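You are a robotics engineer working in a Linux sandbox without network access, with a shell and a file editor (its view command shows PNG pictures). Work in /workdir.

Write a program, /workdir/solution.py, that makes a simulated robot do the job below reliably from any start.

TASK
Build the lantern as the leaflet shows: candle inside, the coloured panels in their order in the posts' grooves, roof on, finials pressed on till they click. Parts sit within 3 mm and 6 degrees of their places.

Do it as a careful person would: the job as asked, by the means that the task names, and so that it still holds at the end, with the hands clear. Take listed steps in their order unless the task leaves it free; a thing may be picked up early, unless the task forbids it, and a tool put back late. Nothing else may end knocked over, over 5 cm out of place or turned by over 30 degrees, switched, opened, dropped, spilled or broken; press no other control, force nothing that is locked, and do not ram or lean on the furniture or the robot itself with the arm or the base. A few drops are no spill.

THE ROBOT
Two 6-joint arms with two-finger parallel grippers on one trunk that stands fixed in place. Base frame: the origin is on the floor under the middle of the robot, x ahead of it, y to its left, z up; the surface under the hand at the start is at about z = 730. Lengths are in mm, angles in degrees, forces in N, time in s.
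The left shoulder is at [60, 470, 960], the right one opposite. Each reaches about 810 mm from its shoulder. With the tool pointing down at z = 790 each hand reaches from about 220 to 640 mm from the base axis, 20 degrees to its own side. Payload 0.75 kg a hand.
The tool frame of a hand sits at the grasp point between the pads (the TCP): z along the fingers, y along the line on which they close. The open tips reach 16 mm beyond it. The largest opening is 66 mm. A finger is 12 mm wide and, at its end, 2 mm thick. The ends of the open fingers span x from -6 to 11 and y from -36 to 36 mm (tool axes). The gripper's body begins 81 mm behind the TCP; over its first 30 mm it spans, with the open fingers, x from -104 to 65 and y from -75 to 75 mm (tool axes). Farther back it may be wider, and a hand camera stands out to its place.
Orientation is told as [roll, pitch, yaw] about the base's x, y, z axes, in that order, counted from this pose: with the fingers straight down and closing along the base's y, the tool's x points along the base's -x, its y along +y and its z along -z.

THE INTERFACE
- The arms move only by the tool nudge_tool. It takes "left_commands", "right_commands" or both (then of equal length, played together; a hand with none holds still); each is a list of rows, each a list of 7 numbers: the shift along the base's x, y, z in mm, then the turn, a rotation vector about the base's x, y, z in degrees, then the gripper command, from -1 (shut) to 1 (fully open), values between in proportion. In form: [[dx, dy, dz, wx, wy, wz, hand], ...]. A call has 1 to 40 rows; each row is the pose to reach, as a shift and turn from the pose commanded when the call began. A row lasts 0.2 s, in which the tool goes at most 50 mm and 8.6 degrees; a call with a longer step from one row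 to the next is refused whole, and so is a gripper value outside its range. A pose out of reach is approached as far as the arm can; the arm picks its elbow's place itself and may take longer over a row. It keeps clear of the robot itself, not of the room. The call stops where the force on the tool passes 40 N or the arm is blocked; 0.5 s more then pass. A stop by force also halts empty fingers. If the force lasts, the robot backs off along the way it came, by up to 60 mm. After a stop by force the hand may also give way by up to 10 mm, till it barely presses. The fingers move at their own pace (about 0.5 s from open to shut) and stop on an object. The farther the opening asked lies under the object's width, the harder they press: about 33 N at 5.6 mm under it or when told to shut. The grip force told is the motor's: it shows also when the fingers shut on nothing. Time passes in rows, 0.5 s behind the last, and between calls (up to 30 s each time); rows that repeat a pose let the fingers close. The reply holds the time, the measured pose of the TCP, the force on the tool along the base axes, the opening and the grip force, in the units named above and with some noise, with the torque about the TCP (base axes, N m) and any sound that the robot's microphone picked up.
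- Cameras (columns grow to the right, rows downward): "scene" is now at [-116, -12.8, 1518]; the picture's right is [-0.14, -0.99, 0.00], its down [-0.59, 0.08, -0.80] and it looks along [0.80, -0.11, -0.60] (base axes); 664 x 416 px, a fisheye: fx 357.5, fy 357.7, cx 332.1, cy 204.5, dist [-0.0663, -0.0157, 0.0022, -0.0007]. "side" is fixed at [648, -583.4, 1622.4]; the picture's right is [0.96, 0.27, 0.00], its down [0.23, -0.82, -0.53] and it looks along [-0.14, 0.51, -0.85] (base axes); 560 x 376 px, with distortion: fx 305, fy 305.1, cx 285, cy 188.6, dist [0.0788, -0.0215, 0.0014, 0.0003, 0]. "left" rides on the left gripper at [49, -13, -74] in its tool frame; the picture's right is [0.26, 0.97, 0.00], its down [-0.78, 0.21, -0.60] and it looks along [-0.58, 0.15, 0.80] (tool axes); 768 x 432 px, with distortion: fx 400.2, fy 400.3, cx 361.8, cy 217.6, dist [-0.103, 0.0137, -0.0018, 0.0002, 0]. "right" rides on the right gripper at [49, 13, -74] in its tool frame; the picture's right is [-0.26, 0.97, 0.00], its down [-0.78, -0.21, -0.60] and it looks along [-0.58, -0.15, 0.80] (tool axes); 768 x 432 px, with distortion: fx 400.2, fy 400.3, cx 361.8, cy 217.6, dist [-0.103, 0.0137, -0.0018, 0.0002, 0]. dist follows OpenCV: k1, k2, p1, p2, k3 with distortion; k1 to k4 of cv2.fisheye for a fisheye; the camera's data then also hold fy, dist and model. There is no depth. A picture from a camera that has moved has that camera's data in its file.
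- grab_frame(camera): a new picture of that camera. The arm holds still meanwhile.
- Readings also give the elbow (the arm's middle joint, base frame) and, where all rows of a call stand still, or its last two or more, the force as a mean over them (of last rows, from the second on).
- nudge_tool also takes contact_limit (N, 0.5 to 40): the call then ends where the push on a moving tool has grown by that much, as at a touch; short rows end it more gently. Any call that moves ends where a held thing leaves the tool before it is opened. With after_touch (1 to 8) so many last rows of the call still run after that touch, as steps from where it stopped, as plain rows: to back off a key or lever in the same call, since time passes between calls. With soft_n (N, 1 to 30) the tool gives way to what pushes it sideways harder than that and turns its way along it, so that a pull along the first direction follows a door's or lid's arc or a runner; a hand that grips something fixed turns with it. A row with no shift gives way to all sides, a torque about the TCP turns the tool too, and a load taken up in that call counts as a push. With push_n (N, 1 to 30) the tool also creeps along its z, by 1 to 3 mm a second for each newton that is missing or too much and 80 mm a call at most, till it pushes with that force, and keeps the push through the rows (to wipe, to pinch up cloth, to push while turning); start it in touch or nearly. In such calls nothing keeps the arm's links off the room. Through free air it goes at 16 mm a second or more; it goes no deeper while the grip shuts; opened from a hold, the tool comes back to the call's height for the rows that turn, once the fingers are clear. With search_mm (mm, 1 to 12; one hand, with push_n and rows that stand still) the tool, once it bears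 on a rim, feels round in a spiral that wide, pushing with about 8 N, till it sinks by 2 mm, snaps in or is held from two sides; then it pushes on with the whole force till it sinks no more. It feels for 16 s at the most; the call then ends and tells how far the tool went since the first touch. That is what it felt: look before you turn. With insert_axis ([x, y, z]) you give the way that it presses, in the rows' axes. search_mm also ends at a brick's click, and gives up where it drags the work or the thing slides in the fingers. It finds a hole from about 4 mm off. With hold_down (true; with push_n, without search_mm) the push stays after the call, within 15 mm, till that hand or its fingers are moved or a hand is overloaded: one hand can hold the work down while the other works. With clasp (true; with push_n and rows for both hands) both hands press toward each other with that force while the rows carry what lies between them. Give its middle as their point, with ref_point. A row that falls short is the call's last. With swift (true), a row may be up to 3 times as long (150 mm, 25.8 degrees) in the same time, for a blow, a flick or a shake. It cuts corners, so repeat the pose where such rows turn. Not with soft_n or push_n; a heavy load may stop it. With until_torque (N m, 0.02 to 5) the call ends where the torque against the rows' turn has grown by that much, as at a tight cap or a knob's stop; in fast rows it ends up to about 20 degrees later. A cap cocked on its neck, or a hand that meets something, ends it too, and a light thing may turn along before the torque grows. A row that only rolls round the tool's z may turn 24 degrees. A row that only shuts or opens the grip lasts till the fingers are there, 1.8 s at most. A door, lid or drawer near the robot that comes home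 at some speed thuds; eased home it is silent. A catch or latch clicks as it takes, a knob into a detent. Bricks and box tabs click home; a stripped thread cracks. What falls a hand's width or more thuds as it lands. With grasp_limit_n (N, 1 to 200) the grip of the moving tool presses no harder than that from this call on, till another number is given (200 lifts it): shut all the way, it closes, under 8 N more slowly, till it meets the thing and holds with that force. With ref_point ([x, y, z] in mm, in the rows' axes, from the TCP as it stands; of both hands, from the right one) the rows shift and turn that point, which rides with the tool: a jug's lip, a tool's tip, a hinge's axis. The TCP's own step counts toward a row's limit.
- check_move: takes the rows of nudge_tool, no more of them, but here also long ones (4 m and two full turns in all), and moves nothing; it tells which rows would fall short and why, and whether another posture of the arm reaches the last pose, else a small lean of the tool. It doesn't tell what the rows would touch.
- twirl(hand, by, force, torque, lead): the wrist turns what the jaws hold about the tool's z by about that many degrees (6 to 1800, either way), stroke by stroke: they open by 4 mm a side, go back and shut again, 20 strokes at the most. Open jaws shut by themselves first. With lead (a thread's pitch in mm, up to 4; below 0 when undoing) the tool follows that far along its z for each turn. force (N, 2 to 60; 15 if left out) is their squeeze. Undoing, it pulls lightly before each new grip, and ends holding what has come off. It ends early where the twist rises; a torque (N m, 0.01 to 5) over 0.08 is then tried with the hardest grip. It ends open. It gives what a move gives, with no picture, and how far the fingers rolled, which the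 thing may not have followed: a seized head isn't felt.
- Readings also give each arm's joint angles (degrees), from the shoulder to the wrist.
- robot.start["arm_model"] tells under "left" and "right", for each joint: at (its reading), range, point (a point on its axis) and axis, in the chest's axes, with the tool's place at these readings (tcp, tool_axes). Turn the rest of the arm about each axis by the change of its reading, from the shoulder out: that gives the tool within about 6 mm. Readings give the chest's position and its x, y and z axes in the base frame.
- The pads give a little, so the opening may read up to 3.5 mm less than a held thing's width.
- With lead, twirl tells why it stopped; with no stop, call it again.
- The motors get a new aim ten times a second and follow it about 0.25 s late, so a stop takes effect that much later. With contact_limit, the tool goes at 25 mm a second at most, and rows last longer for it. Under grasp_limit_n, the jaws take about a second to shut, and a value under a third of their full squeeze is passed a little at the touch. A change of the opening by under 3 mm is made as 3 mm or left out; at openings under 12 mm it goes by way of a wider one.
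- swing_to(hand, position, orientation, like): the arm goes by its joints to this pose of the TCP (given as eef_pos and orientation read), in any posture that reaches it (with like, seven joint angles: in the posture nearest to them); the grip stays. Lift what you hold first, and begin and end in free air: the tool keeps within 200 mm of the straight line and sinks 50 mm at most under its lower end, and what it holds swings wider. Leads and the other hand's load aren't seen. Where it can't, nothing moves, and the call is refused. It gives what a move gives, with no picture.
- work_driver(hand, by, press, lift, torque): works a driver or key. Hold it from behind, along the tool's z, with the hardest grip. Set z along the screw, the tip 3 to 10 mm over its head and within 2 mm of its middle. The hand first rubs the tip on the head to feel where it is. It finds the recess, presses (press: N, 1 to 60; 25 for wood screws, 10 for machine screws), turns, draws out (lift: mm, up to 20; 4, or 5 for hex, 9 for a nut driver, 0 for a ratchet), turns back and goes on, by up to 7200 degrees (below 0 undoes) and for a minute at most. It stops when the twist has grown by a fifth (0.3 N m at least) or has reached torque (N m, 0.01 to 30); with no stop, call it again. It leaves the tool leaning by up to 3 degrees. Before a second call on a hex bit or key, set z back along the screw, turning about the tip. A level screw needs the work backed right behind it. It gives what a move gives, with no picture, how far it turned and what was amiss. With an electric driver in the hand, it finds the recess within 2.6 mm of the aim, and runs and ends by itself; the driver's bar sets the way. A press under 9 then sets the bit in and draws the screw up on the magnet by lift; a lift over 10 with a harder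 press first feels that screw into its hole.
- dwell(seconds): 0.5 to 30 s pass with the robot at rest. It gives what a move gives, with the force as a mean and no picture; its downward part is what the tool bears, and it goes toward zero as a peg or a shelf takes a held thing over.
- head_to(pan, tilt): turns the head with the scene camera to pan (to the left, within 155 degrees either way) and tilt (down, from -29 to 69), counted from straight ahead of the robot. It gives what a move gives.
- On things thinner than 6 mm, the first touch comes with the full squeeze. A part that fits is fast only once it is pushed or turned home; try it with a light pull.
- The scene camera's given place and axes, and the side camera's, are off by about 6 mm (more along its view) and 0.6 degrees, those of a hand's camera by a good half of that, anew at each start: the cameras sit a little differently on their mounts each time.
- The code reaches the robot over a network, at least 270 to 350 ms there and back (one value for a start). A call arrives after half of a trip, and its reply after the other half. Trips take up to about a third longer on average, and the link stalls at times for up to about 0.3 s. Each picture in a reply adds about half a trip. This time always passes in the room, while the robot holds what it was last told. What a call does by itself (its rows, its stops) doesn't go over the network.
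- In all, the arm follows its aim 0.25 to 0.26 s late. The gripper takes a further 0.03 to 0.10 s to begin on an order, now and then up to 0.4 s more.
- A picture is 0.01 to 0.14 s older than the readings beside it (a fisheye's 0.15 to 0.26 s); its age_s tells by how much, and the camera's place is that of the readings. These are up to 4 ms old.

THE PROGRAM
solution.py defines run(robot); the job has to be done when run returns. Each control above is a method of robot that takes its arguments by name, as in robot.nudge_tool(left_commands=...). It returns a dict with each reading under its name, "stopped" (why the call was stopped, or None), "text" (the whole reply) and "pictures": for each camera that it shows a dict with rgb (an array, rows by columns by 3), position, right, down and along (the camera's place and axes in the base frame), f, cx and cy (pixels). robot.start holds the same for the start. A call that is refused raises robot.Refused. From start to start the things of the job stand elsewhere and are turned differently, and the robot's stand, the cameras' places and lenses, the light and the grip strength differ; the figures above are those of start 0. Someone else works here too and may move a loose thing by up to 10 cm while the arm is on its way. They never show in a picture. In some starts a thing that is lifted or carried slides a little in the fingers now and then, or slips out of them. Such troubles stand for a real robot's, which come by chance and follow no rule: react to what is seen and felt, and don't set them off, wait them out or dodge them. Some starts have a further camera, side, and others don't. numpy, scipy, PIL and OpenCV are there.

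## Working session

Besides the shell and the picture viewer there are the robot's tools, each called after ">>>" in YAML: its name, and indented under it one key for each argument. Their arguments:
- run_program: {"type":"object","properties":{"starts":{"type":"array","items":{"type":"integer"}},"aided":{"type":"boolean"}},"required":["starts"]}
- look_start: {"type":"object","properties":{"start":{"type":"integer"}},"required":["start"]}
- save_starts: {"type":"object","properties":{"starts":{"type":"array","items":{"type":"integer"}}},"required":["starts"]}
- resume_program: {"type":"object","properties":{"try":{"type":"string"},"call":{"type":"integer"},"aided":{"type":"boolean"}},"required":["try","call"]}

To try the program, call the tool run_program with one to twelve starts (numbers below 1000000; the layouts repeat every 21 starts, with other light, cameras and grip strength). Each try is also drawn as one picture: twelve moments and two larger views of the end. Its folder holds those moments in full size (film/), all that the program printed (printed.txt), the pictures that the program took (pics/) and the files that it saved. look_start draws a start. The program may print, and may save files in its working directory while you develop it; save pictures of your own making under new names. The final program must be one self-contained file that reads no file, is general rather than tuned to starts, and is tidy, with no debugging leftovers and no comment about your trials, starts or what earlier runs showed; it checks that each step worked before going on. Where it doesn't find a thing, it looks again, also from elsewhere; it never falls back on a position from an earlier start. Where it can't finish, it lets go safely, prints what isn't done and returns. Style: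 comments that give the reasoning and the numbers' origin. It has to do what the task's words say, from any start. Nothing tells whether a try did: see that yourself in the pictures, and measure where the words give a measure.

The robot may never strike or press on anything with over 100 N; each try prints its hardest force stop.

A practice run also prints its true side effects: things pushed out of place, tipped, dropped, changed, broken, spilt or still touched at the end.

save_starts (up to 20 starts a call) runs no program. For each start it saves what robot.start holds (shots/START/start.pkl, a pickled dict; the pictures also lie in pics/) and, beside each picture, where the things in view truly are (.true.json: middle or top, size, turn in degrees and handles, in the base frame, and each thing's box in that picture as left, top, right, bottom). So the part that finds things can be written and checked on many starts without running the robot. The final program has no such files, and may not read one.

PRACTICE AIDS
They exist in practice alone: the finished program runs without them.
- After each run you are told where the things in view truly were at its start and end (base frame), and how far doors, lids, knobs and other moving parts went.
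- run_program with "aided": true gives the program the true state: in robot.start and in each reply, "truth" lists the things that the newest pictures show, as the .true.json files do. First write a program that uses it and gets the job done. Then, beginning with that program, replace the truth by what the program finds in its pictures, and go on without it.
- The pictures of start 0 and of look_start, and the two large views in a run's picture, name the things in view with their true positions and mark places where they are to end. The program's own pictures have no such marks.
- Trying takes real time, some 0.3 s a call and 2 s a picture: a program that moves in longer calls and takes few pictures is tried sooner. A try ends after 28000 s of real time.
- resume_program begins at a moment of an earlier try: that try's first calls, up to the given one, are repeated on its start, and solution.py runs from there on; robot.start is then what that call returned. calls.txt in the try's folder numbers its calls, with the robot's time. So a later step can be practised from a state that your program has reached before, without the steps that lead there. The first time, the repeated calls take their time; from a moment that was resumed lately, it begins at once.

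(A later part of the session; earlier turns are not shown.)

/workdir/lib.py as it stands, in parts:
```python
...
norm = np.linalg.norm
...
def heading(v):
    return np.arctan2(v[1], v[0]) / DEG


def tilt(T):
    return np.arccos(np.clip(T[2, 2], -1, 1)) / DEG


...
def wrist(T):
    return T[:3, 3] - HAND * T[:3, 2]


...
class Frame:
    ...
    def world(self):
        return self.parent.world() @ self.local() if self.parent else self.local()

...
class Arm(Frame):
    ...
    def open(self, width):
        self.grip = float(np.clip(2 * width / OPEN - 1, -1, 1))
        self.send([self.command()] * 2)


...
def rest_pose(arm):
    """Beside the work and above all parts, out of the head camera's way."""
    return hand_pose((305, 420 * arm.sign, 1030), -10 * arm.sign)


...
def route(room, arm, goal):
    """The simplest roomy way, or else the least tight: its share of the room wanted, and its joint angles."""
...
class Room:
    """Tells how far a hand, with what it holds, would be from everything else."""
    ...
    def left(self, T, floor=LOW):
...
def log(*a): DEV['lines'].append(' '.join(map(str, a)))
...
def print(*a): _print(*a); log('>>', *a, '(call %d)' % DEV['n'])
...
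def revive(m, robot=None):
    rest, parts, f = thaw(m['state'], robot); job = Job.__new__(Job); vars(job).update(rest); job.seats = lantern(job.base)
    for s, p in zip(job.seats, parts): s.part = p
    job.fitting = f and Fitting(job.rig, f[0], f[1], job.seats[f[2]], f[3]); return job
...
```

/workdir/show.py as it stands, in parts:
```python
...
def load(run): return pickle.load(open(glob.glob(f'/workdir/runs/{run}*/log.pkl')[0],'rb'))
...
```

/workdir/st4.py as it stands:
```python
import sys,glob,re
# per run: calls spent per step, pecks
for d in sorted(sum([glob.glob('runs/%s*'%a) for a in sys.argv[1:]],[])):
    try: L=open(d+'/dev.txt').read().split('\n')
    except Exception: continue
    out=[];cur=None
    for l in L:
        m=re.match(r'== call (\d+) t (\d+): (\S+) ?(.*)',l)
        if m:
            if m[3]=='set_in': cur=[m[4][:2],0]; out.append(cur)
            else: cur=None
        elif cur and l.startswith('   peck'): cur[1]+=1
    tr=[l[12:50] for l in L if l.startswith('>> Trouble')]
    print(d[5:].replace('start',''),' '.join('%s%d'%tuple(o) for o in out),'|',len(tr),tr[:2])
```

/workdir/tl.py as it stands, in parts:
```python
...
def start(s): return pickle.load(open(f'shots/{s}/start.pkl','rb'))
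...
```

>>> run_program:
  starts: [233,234,235,236,237,238,239,240,241,242,243,244]
  aided: true

```text
start 233: the simulator could not run this start; take another

start 234: the simulator could not run this start; take another

start 235: the program ran to its end; ended at 1825 s after 963 calls; force stops 0; side effects: none; picture: runs/052_start235/film.png
truly, at the start (base frame, mm): lantern base middle [528.0, -97.0, 741.0], turned -90.0 degrees; candle holder middle [419.0, 180.0, 747.0], turned 72.0 degrees; battery candle middle [503.0, 262.0, 754.0], turned 146.0 degrees; grooved post middle [593.0, 253.0, 812.0], turned -90.0 degrees; red panel middle [572.0, -282.0, 792.0], turned -94.0 degrees; grooved post middle [593.0, 193.0, 812.0], turned 0.0 degrees; yellow panel middle [484.0, -276.0, 792.0], turned -94.0 degrees; grooved post middle [593.0, 133.0, 812.0], turned 0.0 degrees; green panel middle [616.0, -285.0, 792.0], turned -94.0 degrees; grooved post middle [593.0, 73.0, 812.0], turned -90.0 degrees; blue panel middle [528.0, -279.0, 792.0], turned -94.0 degrees; domed roof middle [543.0, -420.0, 766.0], turned -94.0 degrees; brass finial middle [473.0, 123.0, 751.0], turned -90.0 degrees; brass finial middle [473.0, 68.0, 751.0], turned -90.0 degrees; brass finial middle [525.0, 123.0, 751.0], turned -90.0 degrees; brass finial middle [525.0, 68.0, 751.0], turned -90.0 degrees
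truly, at the end (base frame, mm): lantern base middle [308.0, -5.0, 741.0], turned -89.0 degrees; candle holder middle [308.0, -5.0, 753.0], turned 58.0 degrees; battery candle middle [307.0, -5.0, 779.0], turned 42.0 degrees; grooved post middle [257.0, 45.0, 812.0], turned -89.0 degrees; red panel middle [259.0, -6.0, 808.0], turned -89.0 degrees; grooved post middle [359.0, -53.0, 812.0], turned 90.0 degrees; yellow panel middle [309.0, -55.0, 808.0], turned -179.0 degrees; grooved post middle [259.0, -55.0, 812.0], turned 1.0 degrees; green panel middle [359.0, -3.0, 808.0], turned -89.0 degrees; grooved post middle [358.0, 46.0, 812.0], turned -179.0 degrees; blue panel middle [308.0, 45.0, 808.0], turned -179.0 degrees; domed roof middle [308.0, -4.0, 897.0], turned 2.0 degrees; brass finial middle [358.0, 46.0, 891.0], turned -105.0 degrees; brass finial middle [257.0, 45.0, 891.0], turned -119.0 degrees; brass finial middle [259.0, -55.0, 891.0], turned -139.0 degrees; brass finial middle [359.0, -54.0, 891.0], turned -109.0 degrees
Trouble: the post sticks
The lantern is built.
cpu 332 s, 201 pictures, last: done, press [15, 17, 20]

start 236: the program ran to its end; ended at 2660 s after 1497 calls; force stops 0; side effects: none; picture: runs/052_start236/film.png
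truly, at the start (base frame, mm): lantern base middle [552.0, -124.0, 741.0], turned -89.0 degrees; candle holder middle [475.0, 283.0, 751.0], turned 89.0 degrees; battery candle middle [357.0, 205.0, 748.0], turned -119.0 degrees; grooved post middle [593.0, 253.0, 812.0], turned -90.0 degrees; red panel middle [568.0, -283.0, 792.0], turned -90.0 degrees; grooved post middle [593.0, 193.0, 812.0], turned 0.0 degrees; yellow panel middle [480.0, -282.0, 792.0], turned -90.0 degrees; grooved post middle [593.0, 133.0, 812.0], turned 0.0 degrees; green panel middle [612.0, -283.0, 792.0], turned -90.0 degrees; grooved post middle [593.0, 73.0, 812.0], turned -90.0 degrees; blue panel middle [524.0, -283.0, 792.0], turned -90.0 degrees; domed roof middle [548.0, -423.0, 766.0], turned -90.0 degrees; brass finial middle [473.0, 123.0, 751.0], turned -90.0 degrees; brass finial middle [473.0, 68.0, 751.0], turned -90.0 degrees; brass finial middle [525.0, 123.0, 751.0], turned -90.0 degrees; brass finial middle [525.0, 68.0, 751.0], turned -90.0 degrees
truly, at the end (base frame, mm): lantern base middle [312.0, -15.0, 741.0], turned -89.0 degrees; candle holder middle [311.0, -16.0, 753.0], turned 80.0 degrees; battery candle middle [311.0, -16.0, 779.0], turned -148.0 degrees; grooved post middle [260.0, 34.0, 813.0], turned -89.0 degrees; red panel middle [261.0, -17.0, 808.0], turned -89.0 degrees; grooved post middle [363.0, -65.0, 813.0], turned 91.0 degrees; yellow panel middle [313.0, -66.0, 808.0], turned -179.0 degrees; grooved post middle [262.0, -67.0, 812.0], turned 1.0 degrees; green panel middle [363.0, -15.0, 808.0], turned -89.0 degrees; grooved post middle [361.0, 35.0, 812.0], turned -179.0 degrees; blue panel middle [311.0, 35.0, 808.0], turned -178.0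 degrees; domed roof middle [312.0, -16.0, 897.0], turned 1.0 degrees; brass finial middle [361.0, 35.0, 891.0], turned -140.0 degrees; brass finial middle [260.0, 34.0, 891.0], turned -120.0 degrees; brass finial middle [262.0, -67.0, 891.0], turned -103.0 degrees; brass finial middle [363.0, -65.0, 891.0], turned -105.0 degrees
Trouble: the left hand has no free way
Trouble: the blue panel is not where it was
The lantern is built.
cpu 433 s, 326 pictures, last: done, press [16, 14, 18, 29]

start 237: the program ran to its end; ended at 1775 s after 960 calls; force stops 0; side effects: none; picture: runs/052_start237/film.png
truly, at the start (base frame, mm): lantern base middle [559.0, -82.0, 741.0], turned -86.0 degrees; candle holder middle [419.0, 198.0, 747.0], turned -56.0 degrees; battery candle middle [288.0, 233.0, 748.0], turned 146.0 degrees; grooved post middle [593.0, 253.0, 812.0], turned -90.0 degrees; red panel middle [558.0, -277.0, 792.0], turned -90.0 degrees; grooved post middle [593.0, 193.0, 812.0], turned 0.0 degrees; yellow panel middle [470.0, -277.0, 792.0], turned -90.0 degrees; grooved post middle [593.0, 133.0, 812.0], turned 0.0 degrees; green panel middle [602.0, -277.0, 792.0], turned -90.0 degrees; grooved post middle [593.0, 73.0, 812.0], turned -90.0 degrees; blue panel middle [514.0, -277.0, 792.0], turned -90.0 degrees; domed roof middle [538.0, -417.0, 766.0], turned -90.0 degrees; brass finial middle [473.0, 123.0, 751.0], turned -90.0 degrees; brass finial middle [525.0, 123.0, 751.0], turned -90.0 degrees; brass finial middle [525.0, 68.0, 751.0], turned -90.0 degrees; post tray middle [538.0, 163.0, 741.0], turned -90.0 degrees
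truly, at the end (base frame, mm): lantern base middle [317.0, -13.0, 741.0], turned -91.0 degrees; candle holder middle [317.0, -12.0, 753.0], turned -72.0 degrees; battery candle middle [317.0, -13.0, 779.0], turned 116.0 degrees; grooved post middle [267.0, 38.0, 812.0], turned -92.0 degrees; red panel middle [266.0, -12.0, 808.0], turned -91.0 degrees; grooved post middle [367.0, -64.0, 813.0], turned 90.0 degrees; yellow panel middle [316.0, -62.0, 808.0], turned 179.0 degrees; grooved post middle [266.0, -62.0, 812.0], turned -1.0 degrees; green panel middle [368.0, -14.0, 808.0], turned -91.0 degrees; grooved post middle [368.0, 36.0, 812.0], turned 179.0 degrees; blue panel middle [318.0, 38.0, 808.0], turned 179.0 degrees; domed roof middle [317.0, -13.0, 897.0], turned -1.0 degrees; brass finial middle [267.0, 38.0, 891.0], turned -106.0 degrees; brass finial middle [266.0, -62.0, 891.0], turned -138.0 degrees; brass finial middle [367.0, -64.0, 891.0], turned -105.0 degrees; panel tray middle [539.0, -357.0, 743.0], turned -90.0 degrees
The lantern is built.
cpu 367 s, 199 pictures, last: done, press [26, 14, 24, 20]

start 238: the program ran to its end; ended at 1758 s after 952 calls; force stops 0; side effects: none; picture: runs/052_start238/film.png
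truly, at the start (base frame, mm): lantern base middle [554.0, -115.0, 741.0], turned -83.0 degrees; candle holder middle [484.0, 352.0, 745.0], turned -100.0 degrees; battery candle middle [382.0, 223.0, 748.0], turned 177.0 degrees; grooved post middle [593.0, 253.0, 812.0], turned -90.0 degrees; red panel middle [566.0, -282.0, 792.0], turned -89.0 degrees; grooved post middle [593.0, 193.0, 812.0], turned 0.0 degrees; yellow panel middle [478.0, -283.0, 792.0], turned -89.0 degrees; grooved post middle [593.0, 133.0, 812.0], turned 0.0 degrees; green panel middle [610.0, -281.0, 792.0], turned -89.0 degrees; grooved post middle [593.0, 73.0, 812.0], turned -90.0 degrees; blue panel middle [522.0, -282.0, 792.0], turned -89.0 degrees; domed roof middle [548.0, -422.0, 766.0], turned -89.0 degrees; brass finial middle [473.0, 123.0, 751.0], turned -90.0 degrees; brass finial middle [473.0, 68.0, 751.0], turned -90.0 degrees; brass finial middle [525.0, 123.0, 751.0], turned -90.0 degrees; brass finial middle [525.0, 68.0, 751.0], turned -90.0 degrees
truly, at the end (base frame, mm): lantern base middle [322.0, -16.0, 741.0], turned -90.0 degrees; candle holder middle [323.0, -15.0, 753.0], turned -145.0 degrees; battery candle middle [322.0, -15.0, 779.0], turned 162.0 degrees; grooved post middle [272.0, 35.0, 812.0], turned -90.0 degrees; red panel middle [273.0, -15.0, 808.0], turned -90.0 degrees; grooved post middle [372.0, -66.0, 812.0], turned 90.0 degrees; yellow panel middle [323.0, -65.0, 808.0], turned 180.0 degrees; grooved post middle [272.0, -65.0, 812.0], turned 0.0 degrees; green panel middle [373.0, -16.0, 808.0], turned -90.0 degrees; grooved post middle [373.0, 34.0, 812.0], turned 180.0 degrees; blue panel middle [322.0, 35.0, 808.0], turned 0.0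 degrees; domed roof middle [322.0, -16.0, 897.0], turned 0.0 degrees; brass finial middle [373.0, 34.0, 891.0], turned -134.0 degrees; brass finial middle [272.0, 35.0, 891.0], turned -151.0 degrees; brass finial middle [272.0, -65.0, 891.0], turned -137.0 degrees; brass finial middle [372.0, -66.0, 891.0], turned -105.0 degrees
The lantern is built.
cpu 340 s, 192 pictures, last: done, press [22, 29, 28, 16]

start 239: the simulator could not run this start; take another

start 240: the simulator could not run this start; take another

start 241: the simulator could not run this start; take another

start 242: the simulator could not run this start; take another

start 243: the program ran to its end; ended at 1881 s after 995 calls; force stops 0; side effects: none; picture: runs/052_start243/film.png
truly, at the start (base frame, mm): lantern base middle [528.0, -97.0, 741.0], turned -90.0 degrees; candle holder middle [375.0, 307.0, 745.0], turned 58.0 degrees; battery candle middle [313.0, 202.0, 748.0], turned -118.0 degrees; grooved post middle [593.0, 253.0, 812.0], turned -90.0 degrees; red panel middle [548.0, -276.0, 792.0], turned -90.0 degrees; grooved post middle [593.0, 193.0, 812.0], turned 0.0 degrees; yellow panel middle [460.0, -276.0, 792.0], turned -90.0 degrees; grooved post middle [593.0, 133.0, 812.0], turned 0.0 degrees; green panel middle [592.0, -276.0, 792.0], turned -90.0 degrees; grooved post middle [593.0, 73.0, 812.0], turned -90.0 degrees; blue panel middle [504.0, -276.0, 792.0], turned -90.0 degrees; domed roof middle [528.0, -416.0, 766.0], turned -90.0 degrees; brass finial middle [473.0, 123.0, 751.0], turned -90.0 degrees; brass finial middle [473.0, 68.0, 751.0], turned -90.0 degrees; brass finial middle [525.0, 123.0, 751.0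], turned -90.0 degrees; brass finial middle [525.0, 68.0, 751.0], turned -90.0 degrees
truly, at the end (base frame, mm): lantern base middle [321.0, -9.0, 741.0], turned -90.0 degrees; candle holder middle [321.0, -9.0, 753.0], turned 28.0 degrees; battery candle middle [320.0, -8.0, 779.0], turned -133.0 degrees; grooved post middle [271.0, 41.0, 812.0], turned -90.0 degrees; red panel middle [270.0, -9.0, 808.0], turned -90.0 degrees; grooved post middle [371.0, -58.0, 812.0], turned 90.0 degrees; yellow panel middle [321.0, -58.0, 808.0], turned -180.0 degrees; grooved post middle [271.0, -59.0, 812.0], turned 0.0 degrees; green panel middle [372.0, -8.0, 808.0], turned -90.0 degrees; grooved post middle [371.0, 42.0, 812.0], turned -179.0 degrees; blue panel middle [321.0, 42.0, 808.0], turned 0.0 degrees; domed roof middle [321.0, -8.0, 897.0], turned 1.0 degrees; brass finial middle [371.0, 41.0, 891.0], turned -139.0 degrees; brass finial middle [271.0, 41.0, 891.0], turned -120.0 degrees; brass finial middle [271.0, -59.0, 891.0], turned -134.0 degrees; brass finial middle [371.0, -58.0, 891.0], turned -105.0 degrees
The lantern is built.
cpu 356 s, 203 pictures, last: done, press [27, 27, 17, 29]

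start 244: the program ran to its end; ended at 1850 s after 946 calls; force stops 0; side effects: none; picture: runs/052_start244/film.png
truly, at the start (base frame, mm): lantern base middle [571.0, -111.0, 741.0], turned -89.0 degrees; candle holder middle [287.0, 199.0, 745.0], turned 51.0 degrees; battery candle middle [478.0, 206.0, 754.0], turned -70.0 degrees; grooved post middle [593.0, 253.0, 812.0], turned -90.0 degrees; red panel middle [558.0, -277.0, 792.0], turned -90.0 degrees; grooved post middle [593.0, 193.0, 812.0], turned 0.0 degrees; yellow panel middle [470.0, -277.0, 792.0], turned -90.0 degrees; grooved post middle [593.0, 133.0, 812.0], turned 0.0 degrees; green panel middle [602.0, -277.0, 792.0], turned -90.0 degrees; grooved post middle [593.0, 73.0, 812.0], turned -90.0 degrees; blue panel middle [514.0, -277.0, 792.0], turned -90.0 degrees; domed roof middle [538.0, -417.0, 766.0], turned -90.0 degrees; brass finial middle [473.0, 123.0, 751.0], turned -90.0 degrees; brass finial middle [473.0, 68.0, 751.0], turned -90.0 degrees; brass finial middle [525.0, 123.0, 751.0], turned -90.0 degrees; brass finial middle [525.0, 68.0, 751.0], turned -90.0 degrees
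truly, at the end (base frame, mm): lantern base middle [322.0, -12.0, 741.0], turned -91.0 degrees; candle holder middle [323.0, -11.0, 753.0], turned 36.0 degrees; battery candle middle [323.0, -10.0, 779.0], turned -86.0 degrees; grooved post middle [273.0, 39.0, 813.0], turned -91.0 degrees; red panel middle [272.0, -10.0, 808.0], turned -92.0 degrees; grooved post middle [372.0, -63.0, 813.0], turned 89.0 degrees; yellow panel middle [322.0, -62.0, 808.0], turned 179.0 degrees; grooved post middle [271.0, -61.0, 812.0], turned 0.0 degrees; green panel middle [373.0, -13.0, 808.0], turned -91.0 degrees; grooved post middle [373.0, 38.0, 812.0], turned 179.0 degrees; blue panel middle [323.0, 39.0, 808.0], turned 179.0 degrees; domed roof middle [322.0, -12.0, 897.0], turned -1.0 degrees; brass finial middle [273.0, 39.0, 891.0], turned -107.0 degrees; brass finial middle [373.0, 38.0, 891.0], turned -125.0 degrees; brass finial middle [271.0, -61.0, 891.0], turned -128.0 degrees; brass finial middle [372.0, -63.0, 891.0], turned -104.0 degrees
The lantern is built.
cpu 352 s, 202 pictures, last: done, press [23, 7, 20, 10]
```

```bash
cd /workdir; ls runs | grep 052; ls -la runs/052_start233 runs/052_start239 2>&1 | head; df -h /workdir /tmp | cat; du -sh runs; python3 st4.py 052
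```

```text
052_start233
052_start234
052_start235
052_start236
052_start237
052_start238
052_start239
052_start240
052_start241
052_start242
052_start243
052_start244
runs/052_start233:
total 200
drwxr-xr-x   4 agent agent   4096 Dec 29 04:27 .
drwxr-xr-x 193 agent agent   4096 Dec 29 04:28 ..
drwxr-xr-x   2 agent agent  61440 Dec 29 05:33 .link
drwxr-xr-x   2 agent agent  20480 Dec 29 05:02 pics
-rw-r--r--   1 agent agent      0 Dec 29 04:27 printed.txt
-rw-r--r--   1 agent agent 105531 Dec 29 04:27 solution.py

runs/052_start239:
Filesystem      Size  Used Avail Use% Mounted on
/dev/vda        252G   28G   54G  34% /
/dev/vda        252G   28G   54G  34% /
26G	runs
052_235 ho1 ca1 po1 po1 po1 po1 po0 po1 bl2 gr2 ye2 re2 ro1 fi1 fi1 fi1 fi1 | 1 ['the post sticks (call 354)']
052_236 ho1 ca1 po1 po3 po6 po2 bl7 gr2 ye2 re2 ro1 fi1 fi1 fi3 fi6 | 2 ['the left hand has no free way (call 31', 'the blue panel is not where it was (ca']
052_237 ho1 ca1 po1 po2 po1 po1 bl2 gr2 ye2 re2 ro1 fi1 fi1 fi1 fi1 | 0 []
052_238 ho1 ca1 po1 po1 po1 po1 bl2 gr2 ye2 re4 ro1 fi1 fi1 fi1 fi1 | 0 []
052_243 ho1 ca1 po1 po1 po1 po1 bl2 gr2 ye2 re2 ro1 fi2 fi1 fi1 fi2 | 0 []
052_244 ho1 ca1 po1 po1 po1 po1 bl2 gr2 ye2 re2 ro1 fi1 fi1 fi3 fi1 | 0 []
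```

```bash
cd /workdir && grep -n "^==\|^>>\|plan \|RESULT" runs/052_start236/dev.txt | cut -c1-170
```

```text
1:== call 0 t 0: fetch_base 
23:== call 34 t 66: fetch_base 
29:== call 45 t 95: take holder
30:  plan holder [481. 284. 734.] -> [317. -13. 738.] left lean 0 pads [ 0.  0. 26.] yaws -45 -60 1.2s
37:== call 64 t 123: set_in holder
87:  RESULT holder [1.4 0.8 1. ]
88:== call 110 t 199: take candle
89:  plan candle [357. 205. 733.] -> [317. -15. 761.] left lean 0 pads [ 0.  0. 18.] yaws -45 -75 0.9s
96:== call 125 t 222: set_in candle
150:  RESULT candle [0.9 0.3 0.7]
151:== call 155 t 278: take post
160:  plan post [597. 252. 755.] -> [268.  35. 752.] left lean 10 pads [ 0.  0. 95.] yaws -1 0 0.9s
168:== call 183 t 348: set_in post
219:  RESULT post [1.  0.9 1. ]
220:== call 219 t 412: take post
221:  plan post [597. 132. 755.] -> [268. -64. 752.] left lean 30 pads [ 0.  0. 95.] yaws 0 -1 0.5s
232:== call 234 t 436: set_in post
358:  RESULT post [ 0.4 -0.1  0.6]
359:>> Trouble: the left hand has no free way (call 315)
360:== call 315 t 586: take post
361:  plan post [597.  72. 754.] -> [369.  35. 752.] left lean 30 pads [ 0.  0. 80.] yaws -1 -90 0.2s
370:== call 337 t 622: set_in post
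644:  RESULT post [0.9 0.9 1.2]
645:== call 533 t 1000: take post
646:  plan post [598. 192. 755.] -> [365. -65. 752.] left lean 20 pads [ 0.  0. 80.] yaws -90 1 0.1s
654:== call 558 t 1035: set_in post
732:  RESULT post [1.5 0.1 1. ]
733:== call 611 t 1141: take blue panel
734:  plan blue panel [ 527. -288.  734.] -> [315.  34. 752.] right lean 20 pads [  0.   0. 105.] yaws -93 1 0.0s
742:>> Trouble: the blue panel is not where it was (call 616)
743:== call 616 t 1151: take blue panel
746:  plan blue panel [ 528. -286.  736.] -> [315.  34. 752.] right lean 15 pads [ 0.  0. 97.] yaws 90 1 0.0s
756:== call 640 t 1192: set_in blue panel
996:  RESULT blue panel [ 1.4 -0.3  0.6]
997:== call 779 t 1417: take green panel
998:  plan green panel [ 618. -286.  736.] -> [364. -16. 752.] right lean 15 pads [  0.   0. 105.] yaws 90 92 0.0s
1007:== call 798 t 1447: set_in green panel
1105:  RESULT green panel [ 0.2 -0.2  0.6]
1106:== call 855 t 1543: take yellow panel
1107:  plan yellow panel [ 484. -284.  737.] -> [315. -67. 752.] right lean 0 pads [ 0.  0. 97.] yaws 89 1 0.0s
1115:== call 868 t 1566: set_in yellow panel
1213:  RESULT yellow panel [ 1.6 -0.2  0.5]
1214:== call 922 t 1694: take red panel
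1215:  plan red panel [ 572. -285.  736.] -> [264. -18. 752.] right lean 0 pads [ 0.  0. 97.] yaws 90 91 0.0s
1223:== call 941 t 1724: set_in red panel
1318:  RESULT red panel [1.6 1.7 3.8]
1319:== call 993 t 1822: take roof
1320:  plan roof [ 552. -430.  733.] -> [315. -17. 866.] right lean 0 pads [ 0.  0. 54.] yaws -11 76 0.1s
1328:== call 1011 t 1849: set_in roof
1407:  RESULT roof [1.  0.1 0.6]
1408:== call 1042 t 1906: take finial
1409:  plan finial [479. 122. 734.] -> [363.  34. 876.] left lean 0 pads [ 0.  0. 13.] yaws -15 -59 11.7s
1420:== call 1061 t 1946: set_in finial
1483:  RESULT finial [1.9 3.1 2.1]
1489:  RESULT finial [1.1 1.9 1.4]
1490:== call 1094 t 2005: press_home finial
1494:== call 1112 t 2031: take finial
1495:  plan finial [477.  68. 738.] -> [263.  33. 875.] left lean 5 pads [ 0.  0. 13.] yaws -30 -59 6.4s
1505:== call 1131 t 2067: set_in finial
1569:  RESULT finial [1.9 1.9 1.7]
1570:== call 1164 t 2130: press_home finial
1574:== call 1186 t 2161: take finial
1575:  plan finial [527. 122. 739.] -> [264. -68. 875.] left lean 10 pads [ 0.  0. 13.] yaws -45 -59 2.2s
1583:== call 1206 t 2193: set_in finial
1751:  RESULT finial [0.4 0.8 1.2]
1752:== call 1285 t 2330: press_home finial
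1756:== call 1305 t 2358: take finial
1757:  plan finial [527.  67. 739.] -> [365. -68. 875.] left lean 20 pads [ 0.  0. 13.] yaws -45 -59 0.5s
1764:== call 1323 t 2389: set_in finial
2099:  RESULT finial [0.4 1.1 1.1]
2100:== call 1468 t 2619: press_home finial
2105:== call 1496 t 2656: done
2106:>> The lantern is built. (call 1497)
```

```bash
cd /workdir && for s in 233 234 239 240 241 242 235 243; do echo "$s: $(ls runs/052_start$s/pics/*.png 2>/dev/null | wc -l) pics; first $(ls -tr --time-style=+%T -l runs/052_start$s/pics/*.png | head -1 | awk '{print $6}'), last: $(ls -tr --time-style=+%T -l runs/052_start$s/pics/*.png | tail -1 | awk '{print $6,$7}')"; done; nproc; free -g | head -2; uptime
```

```text
233: 196 pics; first 00:00:00, last: 00:00:00 runs/052_start233/pics/000_left.png
234: 191 pics; first 00:00:00, last: 00:00:00 runs/052_start234/pics/000_left.png
239: 204 pics; first 00:00:00, last: 00:00:00 runs/052_start239/pics/000_left.png
240: 194 pics; first 00:00:00, last: 00:00:00 runs/052_start240/pics/000_left.png
241: 198 pics; first 00:00:00, last: 00:00:00 runs/052_start241/pics/000_left.png
242: 191 pics; first 00:00:00, last: 00:00:00 runs/052_start242/pics/000_left.png
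235: 205 pics; first 00:00:00, last: 00:00:00 runs/052_start235/pics/000_left.png
243: 207 pics; first 00:00:00, last: 00:00:00 runs/052_start243/pics/000_left.png
2
               total        used        free      shared  buff/cache   available
Mem:               3           0           3           0           0           3
 05:53:59 up 1 day,  1:35,  0 users,  load average: 0.02, 0.45, 5.41
```

```bash
cd /workdir && sed -n 370,520p runs/052_start236/dev.txt | grep -v "pic " | cut -c1-150
```

```text
== call 337 t 622: set_in post
   watch off [-0.1 -2.9 55.3 -1.2  1.1 -0.4] h 55.3 a 3.2 F [0.8 0.5 2.4] call 339
   look off [-0.7 -5.8 55.9 -0.9  2.3 -0.6] h 55.9 a 6.1 F [0.8 0.5 2.4] call 341
   look off [ 0.1 -4.6 20.7 -0.2 -0.4 -0.2] h 20.7 a 4.7 F [ 1.6 -1.1  2.7] call 347
   watch off [ 0.1  0.  17.3 -0.1 -0.2 -0.2] h 17.3 a 0.2 F [-0.7  1.5  1.2] call 348
   look off [-1.3 -3.6 18.3 -0.1 -0.4 -0.3] h 18.3 a 3.8 F [-0.7  1.5  1.2] call 350
   steer off [ 1.5  1.2 16.3 -0.2 -0.5 -0.3] h 16.3 a 2.0 F [ 0.1 -1.5 -0.1] call 351
   steer off [-0.4  0.4 16.4 -0.1 -0.3 -0.4] h 16.4 a 0.5 F [0.  0.5 0.8] call 352
   steer off [ 0.5 -0.2 16.  -0.4 -0.6 -0.5] h 16.0 a 0.7 F [ 1.2 -1.9  3.1] call 353
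   steer off [ 0.3 -0.2 15.6 -0.4 -0.6 -0.4] h 15.7 a 0.5 F [ 0.8 -0.6  2.2] call 354
   steer off [-0.5 -0.7 15.3 -0.3 -0.5 -0.4] h 15.3 a 0.9 F [-1.   2.   1.6] call 355
   steer off [-0.6 -0.5 14.6 -0.2 -0.5 -0.4] h 14.6 a 0.7 F [-3.7  3.7  0.7] call 356
   steer off [-0.6  1.3 14.4  0.  -0.3 -0.4] h 14.4 a 1.4 F [-4.8  5.5  0.3] call 357
   steer off [-0.2  1.1 14.4  0.  -0.3 -0.3] h 14.4 a 1.1 F [-3.8  4.4  1.8] call 358
   steer off [-0.6  0.2 14.3 -0.1 -0.1  0.1] h 14.3 a 0.6 F [-2.9  4.   0.5] call 359
   steer off [ 0.2  0.7 14.6 -0.1 -0.1  0.2] h 14.6 a 0.7 F [-5.3  4.9  0.3] call 360
   steer off [ 0.8 -0.2 16.  -0.1 -0.1  0.1] h 16.0 a 0.9 F [-4.6  6.3 -0.8] call 361
   steer off [ 0.4 -0.7 16.1 -0.1 -0.1  0.1] h 16.1 a 0.8 F [-0.2  0.9 -0.2] call 362
   steer off [ 0.6 -1.3 15.3 -0.4 -0.4 -0.2] h 15.3 a 1.6 F [ 2.1 -2.4  2.1] call 363
   steer off [ 0.1  0.2 13.1 -0.4 -0.2  0.1] h 13.1 a 0.2 F [ 3.2 -1.6  7.6] call 364
   steer off [ 1.  -2.6 13.  -1.2 -0.4  0.7] h 13.0 a 3.1 F [ 3.  -1.7 13.4] call 365
   rub off [-0.1  0.4 12.6 -1.3 -0.8  0.5] h 12.6 a 0.2 F [-0.3 -0.1  9.5] call 369
   look off [-1.3 -3.5 14.2 -1.5 -1.4  0.2] h 14.2 a 4.0 F [-0.3 -0.1  9.5] call 371
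   peck off [-1.3 -3.5 14.2 -1.5 -1.4  0.2] h 14.2 a 4.0 F [-0.3 -0.1  9.5] call 371
   steer off [-1.1  4.5 12.4 -0.5 -1.  -0.4] h 12.4 a 4.5 F [-1.8  1.3 -2. ] call 372
   steer off [-5.  -2.8 19.5 -0.3 -0.6 -0.3] h 19.5 a 5.6 F [-1.2  1.  -4.3] call 373
   steer off [ 0.6 -4.1 20.9 -1.2 -1.4  0. ] h 20.9 a 4.5 F [ 6.6 -7.3 -2.6] call 374
   look off [-0.3 -7.9 22.5 -1.3 -1.7  0. ] h 22.5 a 8.2 F [ 6.6 -7.3 -2.6] call 376
   look off [-2.1 -4.3 19.3  0.1 -0.  -0.3] h 19.3 a 4.7 F [-4.9  4.8  2. ] call 381
   watch off [-0.4 -1.2 17.7  0.1 -0.1 -0.3] h 17.7 a 1.2 F [-1.7  2.1  0.2] call 382
   look off [-1.4 -5.4 18.2  0.   0.  -0.2] h 18.2 a 5.6 F [-1.7  2.1  0.2] call 384
   steer off [ 1.   1.4 16.6  0.2  0.4 -0.1] h 16.6 a 1.7 F [-1.5  1.  -1.1] call 385
   steer off [ 1.1 -0.8 16.7 -0.   0.1 -0. ] h 16.7 a 1.3 F [ 2.9 -2.3  1.3] call 386
   steer off [-0.4  0.5 15.   0.1  0.2  0. ] h 15.0 a 0.7 F [ 2.4 -2.6  1.8] call 387
   steer off [-1.7 -0.3 14.8  0.2  0.2 -0.1] h 14.8 a 1.8 F [-0.7  2.5  0.6] call 388
   steer off [-1.1 -0.5 14.9  0.1  0.2 -0.1] h 14.9 a 1.3 F [-2.3  2.   1.1] call 389
   steer off [ 0.2  0.8 14.8  0.2  0.1 -0.1] h 14.8 a 0.8 F [-5.1  4.1 -0.8] call 390
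   steer off [ 0.4  0.8 15.1  0.2  0.1 -0.1] h 15.1 a 0.9 F [-5.9  5.9 -0.3] call 391
   steer off [-0.5 -0.  15.3  0.2  0.2 -0.1] h 15.3 a 0.6 F [-4.6  5.  -1.1] call 392
   steer off [ 0.3 -0.1 16.5  0.2  0.2 -0.1] h 16.5 a 0.2 F [-5.1  4.3 -0.8] call 393
   steer off [ 0.1 -0.3 16.6  0.2  0.2 -0.1] h 16.6 a 0.2 F [ 0.6 -0.8  0.6] call 394
   steer off [ 1.4 -1.5 16.9 -0.1 -0.  -0.3] h 16.9 a 2.1 F [ 1.9 -1.4  1.5] call 395
   steer off [ 1.  -0.9 16.3  0.   0.1 -0.1] h 16.3 a 1.3 F [ 3.3 -3.1 -0.2] call 396
   steer off [-1.2  1.1 12.7  0.2  0.1 -0. ] h 12.7 a 1.6 F [ 3.4 -2.4  1.8] call 397
   steer off [-0.6 -2.  12.9 -0.5 -0.1  0.2] h 12.9 a 2.2 F [ 2.7 -1.3  8.2] call 398
   steer off [-0.1 -3.1 12.9 -0.9 -0.2  0.2] h 12.9 a 3.3 F [ 2.6 -2.3 11.9] call 399
   rub off [ 1.4  0.4 12.3 -1.2 -0.5  0.4] h 12.3 a 1.6 F [0.2 0.5 9.3] call 403
   look off [-0.8 -3.9 13.7 -1.3  0.1  0.2] h 13.7 a 4.3 F [0.2 0.5 9.3] call 405
   peck off [-0.8 -3.9 13.7 -1.3  0.1  0.2] h 13.7 a 4.3 F [0.2 0.5 9.3] call 405
   steer off [-0.7  3.9 11.8 -0.4  0.4 -0.1] h 11.8 a 3.9 F [ 1.  -1.3 -2.2] call 406
   steer off [-3.6 -2.7 17.7 -0.7  0.6  0. ] h 17.7 a 4.7 F [ 0.1 -0.3 -4.3] call 407
   steer off [ 1.  -5.3 23.8 -1.   0.3 -0.2] h 23.8 a 5.6 F [-0.9  0.5 -4.6] call 408
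   look off [  2.2 -10.4  25.8  -2.   -0.3   0.2] h 25.8 a 11.1 F [-0.9  0.5 -4.6] call 410
   look off [-1.1 -3.1 19.  -0.2  0.1 -0. ] h 19.0 a 3.4 F [-5.6  6.1  0.3] call 418
   watch off [ 1.5 -0.7 18.2 -0.4 -0.   0. ] h 18.2 a 1.7 F [-1.1  1.3  1.5] call 419
   look off [-0.  -3.9 19.4 -0.5 -0.2 -0.1] h 19.4 a 4.0 F [-1.1  1.3  1.5] call 421
   steer off [ 2.1  1.1 17.7 -0.5 -0.1  0. ] h 17.7 a 2.4 F [ 1.8 -2.6 -0.9] call 422
   steer off [-0.8 -0.1 16.7 -0.5 -0.2 -0.2] h 16.7 a 0.8 F [ 3.4 -2.   0.9] call 423
   steer off [ 0.3  1.1 15.3 -0.5 -0.3 -0.1] h 15.3 a 1.1 F [ 1.6 -3.7  1. ] call 424
   steer off [-1.   0.9 14.8 -0.4 -0.2  0. ] h 14.8 a 1.2 F [-3.   3.4  0.8] call 425
   steer off [-0.  -0.  15.7 -0.6 -0.3 -0. ] h 15.7 a 0.1 F [-4.9  5.4 -0.4] call 426
   steer off [ 0.9  0.8 13.6 -0.3 -0.1 -0. ] h 13.6 a 1.2 F [-6.2  5.1  1. ] call 427
   steer off [ 2.8 -1.6 13.4 -0.8 -0.5  0.1] h 13.4 a 3.4 F [ 3.5 -2.4  2.3] call 428
   steer off [ 2.1 -1.3 12.6 -0.8 -0.5  0.2] h 12.6 a 2.7 F [ 3.8 -1.7  6.1] call 429
   rub off [-0.4  0.9 12.6 -1.  -1.   0.2] h 12.6 a 0.6 F [1.2 1.7 5.1] call 433
   look off [-0.9 -4.4 14.1 -1.9 -1.7 -0. ] h 14.1 a 4.9 F [1.2 1.7 5.1] call 435
   peck off [-0.9 -4.4 14.1 -1.9 -1.7 -0. ] h 14.1 a 4.9 F [1.2 1.7 5.1] call 435
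   steer off [-3.9  1.4 13.5 -1.2 -0.7  0.1] h 13.5 a 3.9 F [ 0.2  0.8 -4.6] call 436
   steer off [-1.  -7.3 24.8 -2.  -1.9 -0.5] h 24.8 a 7.7 F [ 0.9 -0.6 -3.7] call 437
   look off [ -3.3 -10.7  26.9  -1.8  -2.   -1. ] h 26.9 a 11.5 F [ 0.9 -0.6 -3.7] call 439
```

```bash
cd /workdir && cat > m_eye.py <<'E'
import pickle,sys,glob,numpy as np
from scipy.spatial.transform import Rotation
np.set_printoptions(suppress=True,precision=2,linewidth=200)
DOWN=np.diag([-1,1,-1.])
for d in sorted(sum([glob.glob('runs/%s*'%a) for a in sys.argv[1:]],[])):
    try: L=pickle.load(open(d+'/log.pkl','rb'))
    except Exception: continue
    C={c['n']:c for c in L['calls']}; out=[]
    for side in 'left','right':
        A=[];b=[];RR=[]
        for p in L['pics']:
            if p['cam']!=[side]: continue
            n=p['n']
            while n>0 and side+'_eef_pos' not in C[n]['r']: n-=1
            if n==0: continue
            r=C[n]['r']; R=Rotation.from_euler('xyz',r[side+'_orientation'],degrees=True).as_matrix()@DOWN
            m=p['meta']; A.append(np.hstack([R,np.eye(3)])); b.append(np.array(m['position'])-r[side+'_eef_pos'])
            RR.append(R.T@np.array([m['right'],m['down'],m['along']]).T)
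        A=np.vstack(A);b=np.concatenate(b); x=np.linalg.lstsq(A,b,rcond=None)[0]
        out.append('%s eye %s bias %s rms %.2f'%(side[0],x[:3].round(1),x[3:].round(1),np.std(A@x-b)))
    print(d[5:].replace('start',''),' | '.join(out))
E
python3 m_eye.py 052 049 043 | cut -c1-200; python3 - <<'E'
import pickle
L=pickle.load(open('/workdir/runs/052_start236/log.pkl','rb'))
c=[c for c in L['calls'] if c['name']=='grab_frame'][3]; print({k:v for k,v in c['r'].items() if k!='truth'}); print(L['pics'][3]['meta'])
E
```

```text
043_163 l eye [ 48.5 -12.9 -74. ] bias [-0.4  1.3 -0.1] rms 0.33 | r eye [ 48.4  12.9 -74.1] bias [ 0.2 -1.2 -1. ] rms 0.37
043_164 l eye [ 48.5 -12.9 -74. ] bias [ 0.7 -1.4 -0. ] rms 0.35 | r eye [ 48.5  12.9 -74. ] bias [-0.5  1.5 -0.9] rms 0.33
043_165 l eye [ 48.5 -12.7 -74.1] bias [ 1.4  0.2 -0.1] rms 0.36 | r eye [ 48.4  12.9 -74.3] bias [-1.2 -0.  -1.1] rms 0.35
043_166 l eye [ 48.5 -12.9 -73.9] bias [-1.4  0.9  0. ] rms 0.36 | r eye [ 48.4  12.8 -74.2] bias [ 1.1 -0.9 -1.2] rms 0.34
043_167 l eye [ 48.5 -12.9 -74. ] bias [-1.  -0.6 -0.1] rms 0.39 | r eye [ 48.4  13.  -74.2] bias [ 0.9  0.6 -1. ] rms 0.36
043_168 l eye [ 48.6 -12.9 -73.9] bias [-0.   1.1  0.1] rms 0.30 | r eye [ 48.4  12.9 -74.1] bias [ 0.  -1.  -0.9] rms 0.32
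043_169 l eye [ 48.5 -12.9 -74. ] bias [-1.2  1.   0. ] rms 0.32 | r eye [ 48.4  12.9 -74.3] bias [ 1.  -0.9 -1.2] rms 0.31
043_174 l eye [ 48.6 -12.8 -73.8] bias [-1.4  0.3  0.2] rms 0.31 | r eye [ 48.3  12.8 -74.5] bias [ 1.1 -0.3 -1.4] rms 0.35
043_179 l eye [ 48.5 -12.8 -74. ] bias [ 1.4 -0.1 -0. ] rms 0.34 | r eye [ 48.5  12.9 -74.2] bias [-1.2  0.2 -1. ] rms 0.31
043_200 l eye [ 48.6 -12.9 -73.9] bias [0.7 0.8 0.1] rms 0.32 | r eye [ 48.5  12.9 -74.1] bias [-0.6 -0.6 -0.8] rms 0.36
049_201 l eye [ 48.5 -12.8 -74.1] bias [ 0.8 -1.2 -0.1] rms 0.35 | r eye [ 48.5  12.9 -74.2] bias [-0.7  1.1 -1. ] rms 0.34
049_202 l eye [ 48.4 -12.8 -74.2] bias [ 0.5  1.1 -0.3] rms 0.36 | r eye [ 48.5  12.9 -74.1] bias [-0.6 -1.  -1. ] rms 0.41
049_217 l eye [ 48.4 -12.9 -74.2] bias [-1.  -0.9 -0.3] rms 0.32 | r eye [ 48.5  12.9 -74.2] bias [ 1.   0.8 -0.9] rms 0.40
049_218 l eye [ 48.4 -12.8 -74.2] bias [ 0.7 -0.9 -0.2] rms 0.33 | r eye [ 48.6  12.9 -74. ] bias [-0.6  1.  -0.7] rms 0.34
049_219 l eye [ 48.5 -12.9 -74. ] bias [-1.3  0.3 -0. ] rms 0.32 | r eye [ 48.4  12.9 -74.3] bias [ 1.1 -0.3 -1.1] rms 0.37
049_220 l eye [ 48.5 -12.9 -73.9] bias [-0.6  0.8 -0. ] rms 0.32 | r eye [ 48.5  12.9 -74.2] bias [ 0.6 -0.7 -0.9] rms 0.32
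052_235 l eye [ 48.6 -12.9 -73.9] bias [-0.4  1.2  0. ] rms 0.33 | r eye [ 48.4  12.9 -74.3] bias [ 0.3 -1.  -1. ] rms 0.29
052_236 l eye [ 46.2 -12.2 -70.8] bias [-0.3 -1.6  0.1] rms 0.31 | r eye [ 48.5  13.  -74. ] bias [ 0.4  1.4 -0.9] rms 0.40
052_237 l eye [ 48.5 -12.9 -73.9] bias [ 1.   0.2 -0.1] rms 0.35 | r eye [ 48.4  12.8 -74.3] bias [-1.  -0.2 -1.1] rms 0.34
052_238 l eye [ 48.5 -12.9 -74. ] bias [ 0.6 -1.5  0.1] rms 0.29 | r eye [ 48.5  12.9 -73.9] bias [-0.4  1.4 -0.8] rms 0.37
052_243 l eye [ 48.5 -12.8 -74.1] bias [-1.6  0.2  0. ] rms 0.29 | r eye [ 48.5  12.9 -74.1] bias [ 1.4 -0.2 -1. ] rms 0.40
052_244 l eye [ 50.2 -13.4 -72.6] bias [-0.3  1.3  0.1] rms 0.34 | r eye [ 48.4  12.9 -74.3] bias [ 0.2 -1.1 -1.2] rms 0.44
{'stopped': None, 'taken': ''}
{'position': array([ 504.4, -184.2,  876.3]), 'right': array([-0.9748,  0.215 ,  0.0605]), 'down': array([0.1994, 0.7156, 0.6694]), 'along': array([ 0.1006,  0.6645, -0.7405]), 'f': 400.2, 'cx': 361.8, 'cy': 217.6, 'fy': 400.3, 'dist': array([-0.103 ,  0.0137, -0.0018,  0.0002,  0.    ]), 'model': 'radial', 'age_s': 0.04}
```

```bash
cd /workdir && python3 - <<'E'
import pickle,glob,numpy as np
from scipy.spatial.transform import Rotation
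np.set_printoptions(suppress=True,precision=2,linewidth=200)
DOWN=np.diag([-1,1,-1.])
ref={}
for s in sorted(int(d.split('/')[1]) for d in glob.glob('shots/*') if d.split('/')[1].isdigit()):
    r=pickle.load(open(f'shots/{s}/start.pkl','rb')); out=[]; odd=False
    for side,sg in ('left',1),('right',-1):
        R=Rotation.from_euler('xyz',r[side+'_orientation'],degrees=True).as_matrix()@DOWN; m=r['pictures'][side]
        e=R.T@(np.array(m['position'])-r[side+'_eef_pos'])-np.array([48.5,-12.9*sg,-74]); Q=R.T@np.array([m['right'],m['down'],m['along']]).T
        ref.setdefault(side,Q); a=Rotation.from_matrix(ref[side].T@Q).as_rotvec(degrees=True)
        odd|=np.linalg.norm(e)>2.2 or np.linalg.norm(a)>.3 or abs(m['f']-400.2)>.5
        out.append(f"{e.round(1)} {a.round(1)} f {m['f']} {m['rgb'].shape[:2]}")
    if odd: print(s,' | '.join(out))
print(s)
E
python3 m_eye.py 02[7-9] 03 04[0-2] 04[4-5] 048 2>/dev/null | grep -v "l eye \[ 48\.[3-7] -1[23]\.[0-9 ] -7[34]\.[0-9 ]\].*r eye \[ 48\.[2-7]  1[23]\.[0-9 ] -7[34]\.[0-9 ]\]" | cut -c1-170
```

```text
15 [ 1.6 -0.4 -0.4] [0.1 0.2 0. ] f 400.2 (432, 768) | [-2.8 -0.2  2.3] [ 0.1  0.1 -0.1] f 400.2 (432, 768)
39
027_15 l eye [ 48.5 -12.9 -74. ] bias [-1.5 -0.3 -0.1] rms 0.34 | r eye [ 47.3  12.6 -72.5] bias [ 1.4  0.3 -1.1] rms 0.33
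030_118 l eye [ 48.7 -12.9 -73.8] bias [0.8 1.1 0.3] rms 0.31 | r eye [ 48.9  13.  -73.4] bias [-0.7 -0.9 -0.1] rms 0.40
032_118 l eye [ 48.8 -13.1 -74.2] bias [ 0.7  0.9 -0.6] rms 0.37 | r eye [ 47.9  13.2 -77.7] bias [-0.2 -0.8 -4.7] rms 0.31
032_128 l eye [ 49.  -13.  -73.6] bias [ 1.3 -0.6 -0. ] rms 0.33 | r eye [ 48.4  12.9 -74.3] bias [-1.2  0.6 -1.1] rms 0.30
```

```bash
cd /workdir && grep -n "EYE\|\.bias" src/*.py dev.py; cat ed.py; cat > t_way.py <<'E'
from lib import *
L=pickle.load(open('runs/052_start236/log.pkl','rb'))
m=[m for m in L['marks'] if m['n']==315][-1]; job=revive(m); rig=job.rig; a=rig.left
for arm in rig.arms: print(arm.side, arm.world()[:3,3], 'lean',tilt(arm.world()@DOWN),'yaw',heading(-arm.world()[:3,0]), 'wrist',wrist(arm.world()), arm.q)
room=Room(rig,a,a.opening); print('left',room.left(a.world()), 'ease',route(room,a,rest_pose(a))[0])
print('wrists',norm(wrist(a.world())-room.wrist)-140)
room=Room(rig,a,a.opening,hands=False); print('no hands: left',room.left(a.world()), 'ease',route(room,a,rest_pose(a))[0])
r=rig.right; room=Room(rig,r,r.opening); print('right',room.left(r.world()), 'ease',route(room,r,rest_pose(r))[0])
E
python3 t_way.py
```

```text
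src/p4_belief.py:118:EYE = np.array([48.5, -12.9, -74])    # the left camera on its tool, from its pictures' data; the right mirrors it
src/p4_belief.py:133:        self.camera = Frame(rig.belief, self, pose((inv(self.read) @ told)[:3, :3], EYE * (1, self.sign, 1)), MOUNT)
src/p4_belief.py:135:        self.bias = shift(*offset(told, self.read @ self.camera.nominal)[:3])
src/p5_rig.py:54:        arm.refresh(arm.bias @ view.told @ inv(arm.camera.nominal))   # it may have crept since the last reading
def sub(f,a,b):
    f=f if '/' in f or f=='dev.py' else 'src/'+[g for g in __import__('os').listdir('src') if g.startswith(f)][0]
    s=open(f).read(); assert s.count(a)==1,(f,a,s.count(a)); open(f,'w').write(s.replace(a,b))
def cut(f,a,b,new):
    f='src/'+[g for g in __import__('os').listdir('src') if g.startswith(f)][0]
    s=open(f).read(); assert s.count(a)==1,(f,a); i=s.index(a); j=s.index(b,i+1) if b else len(s); open(f,'w').write(s[:i]+new+s[j:])
left [244.31 -60.22 884.66] lean 31.06014836931515 yaw -0.9269232439830173 wrist [ 141.14  -62.17 1055.99] [ 81.75  43.39  62.65 -34.14  73.88  87.86]
right [  64.07 -151.16  967.22] lean 19.990600985700095 yaw 30.26292747872979 wrist [   4.1  -184.02 1155.17] [100.76  -9.02 120.3  -19.3   65.28  77.81]
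left 5.556320728268293 ease 0.3817014015860176
wrists 68.47392146257297
no hands: left 5.556320728268293 ease 1
right 16.80947350654162 ease 1
```

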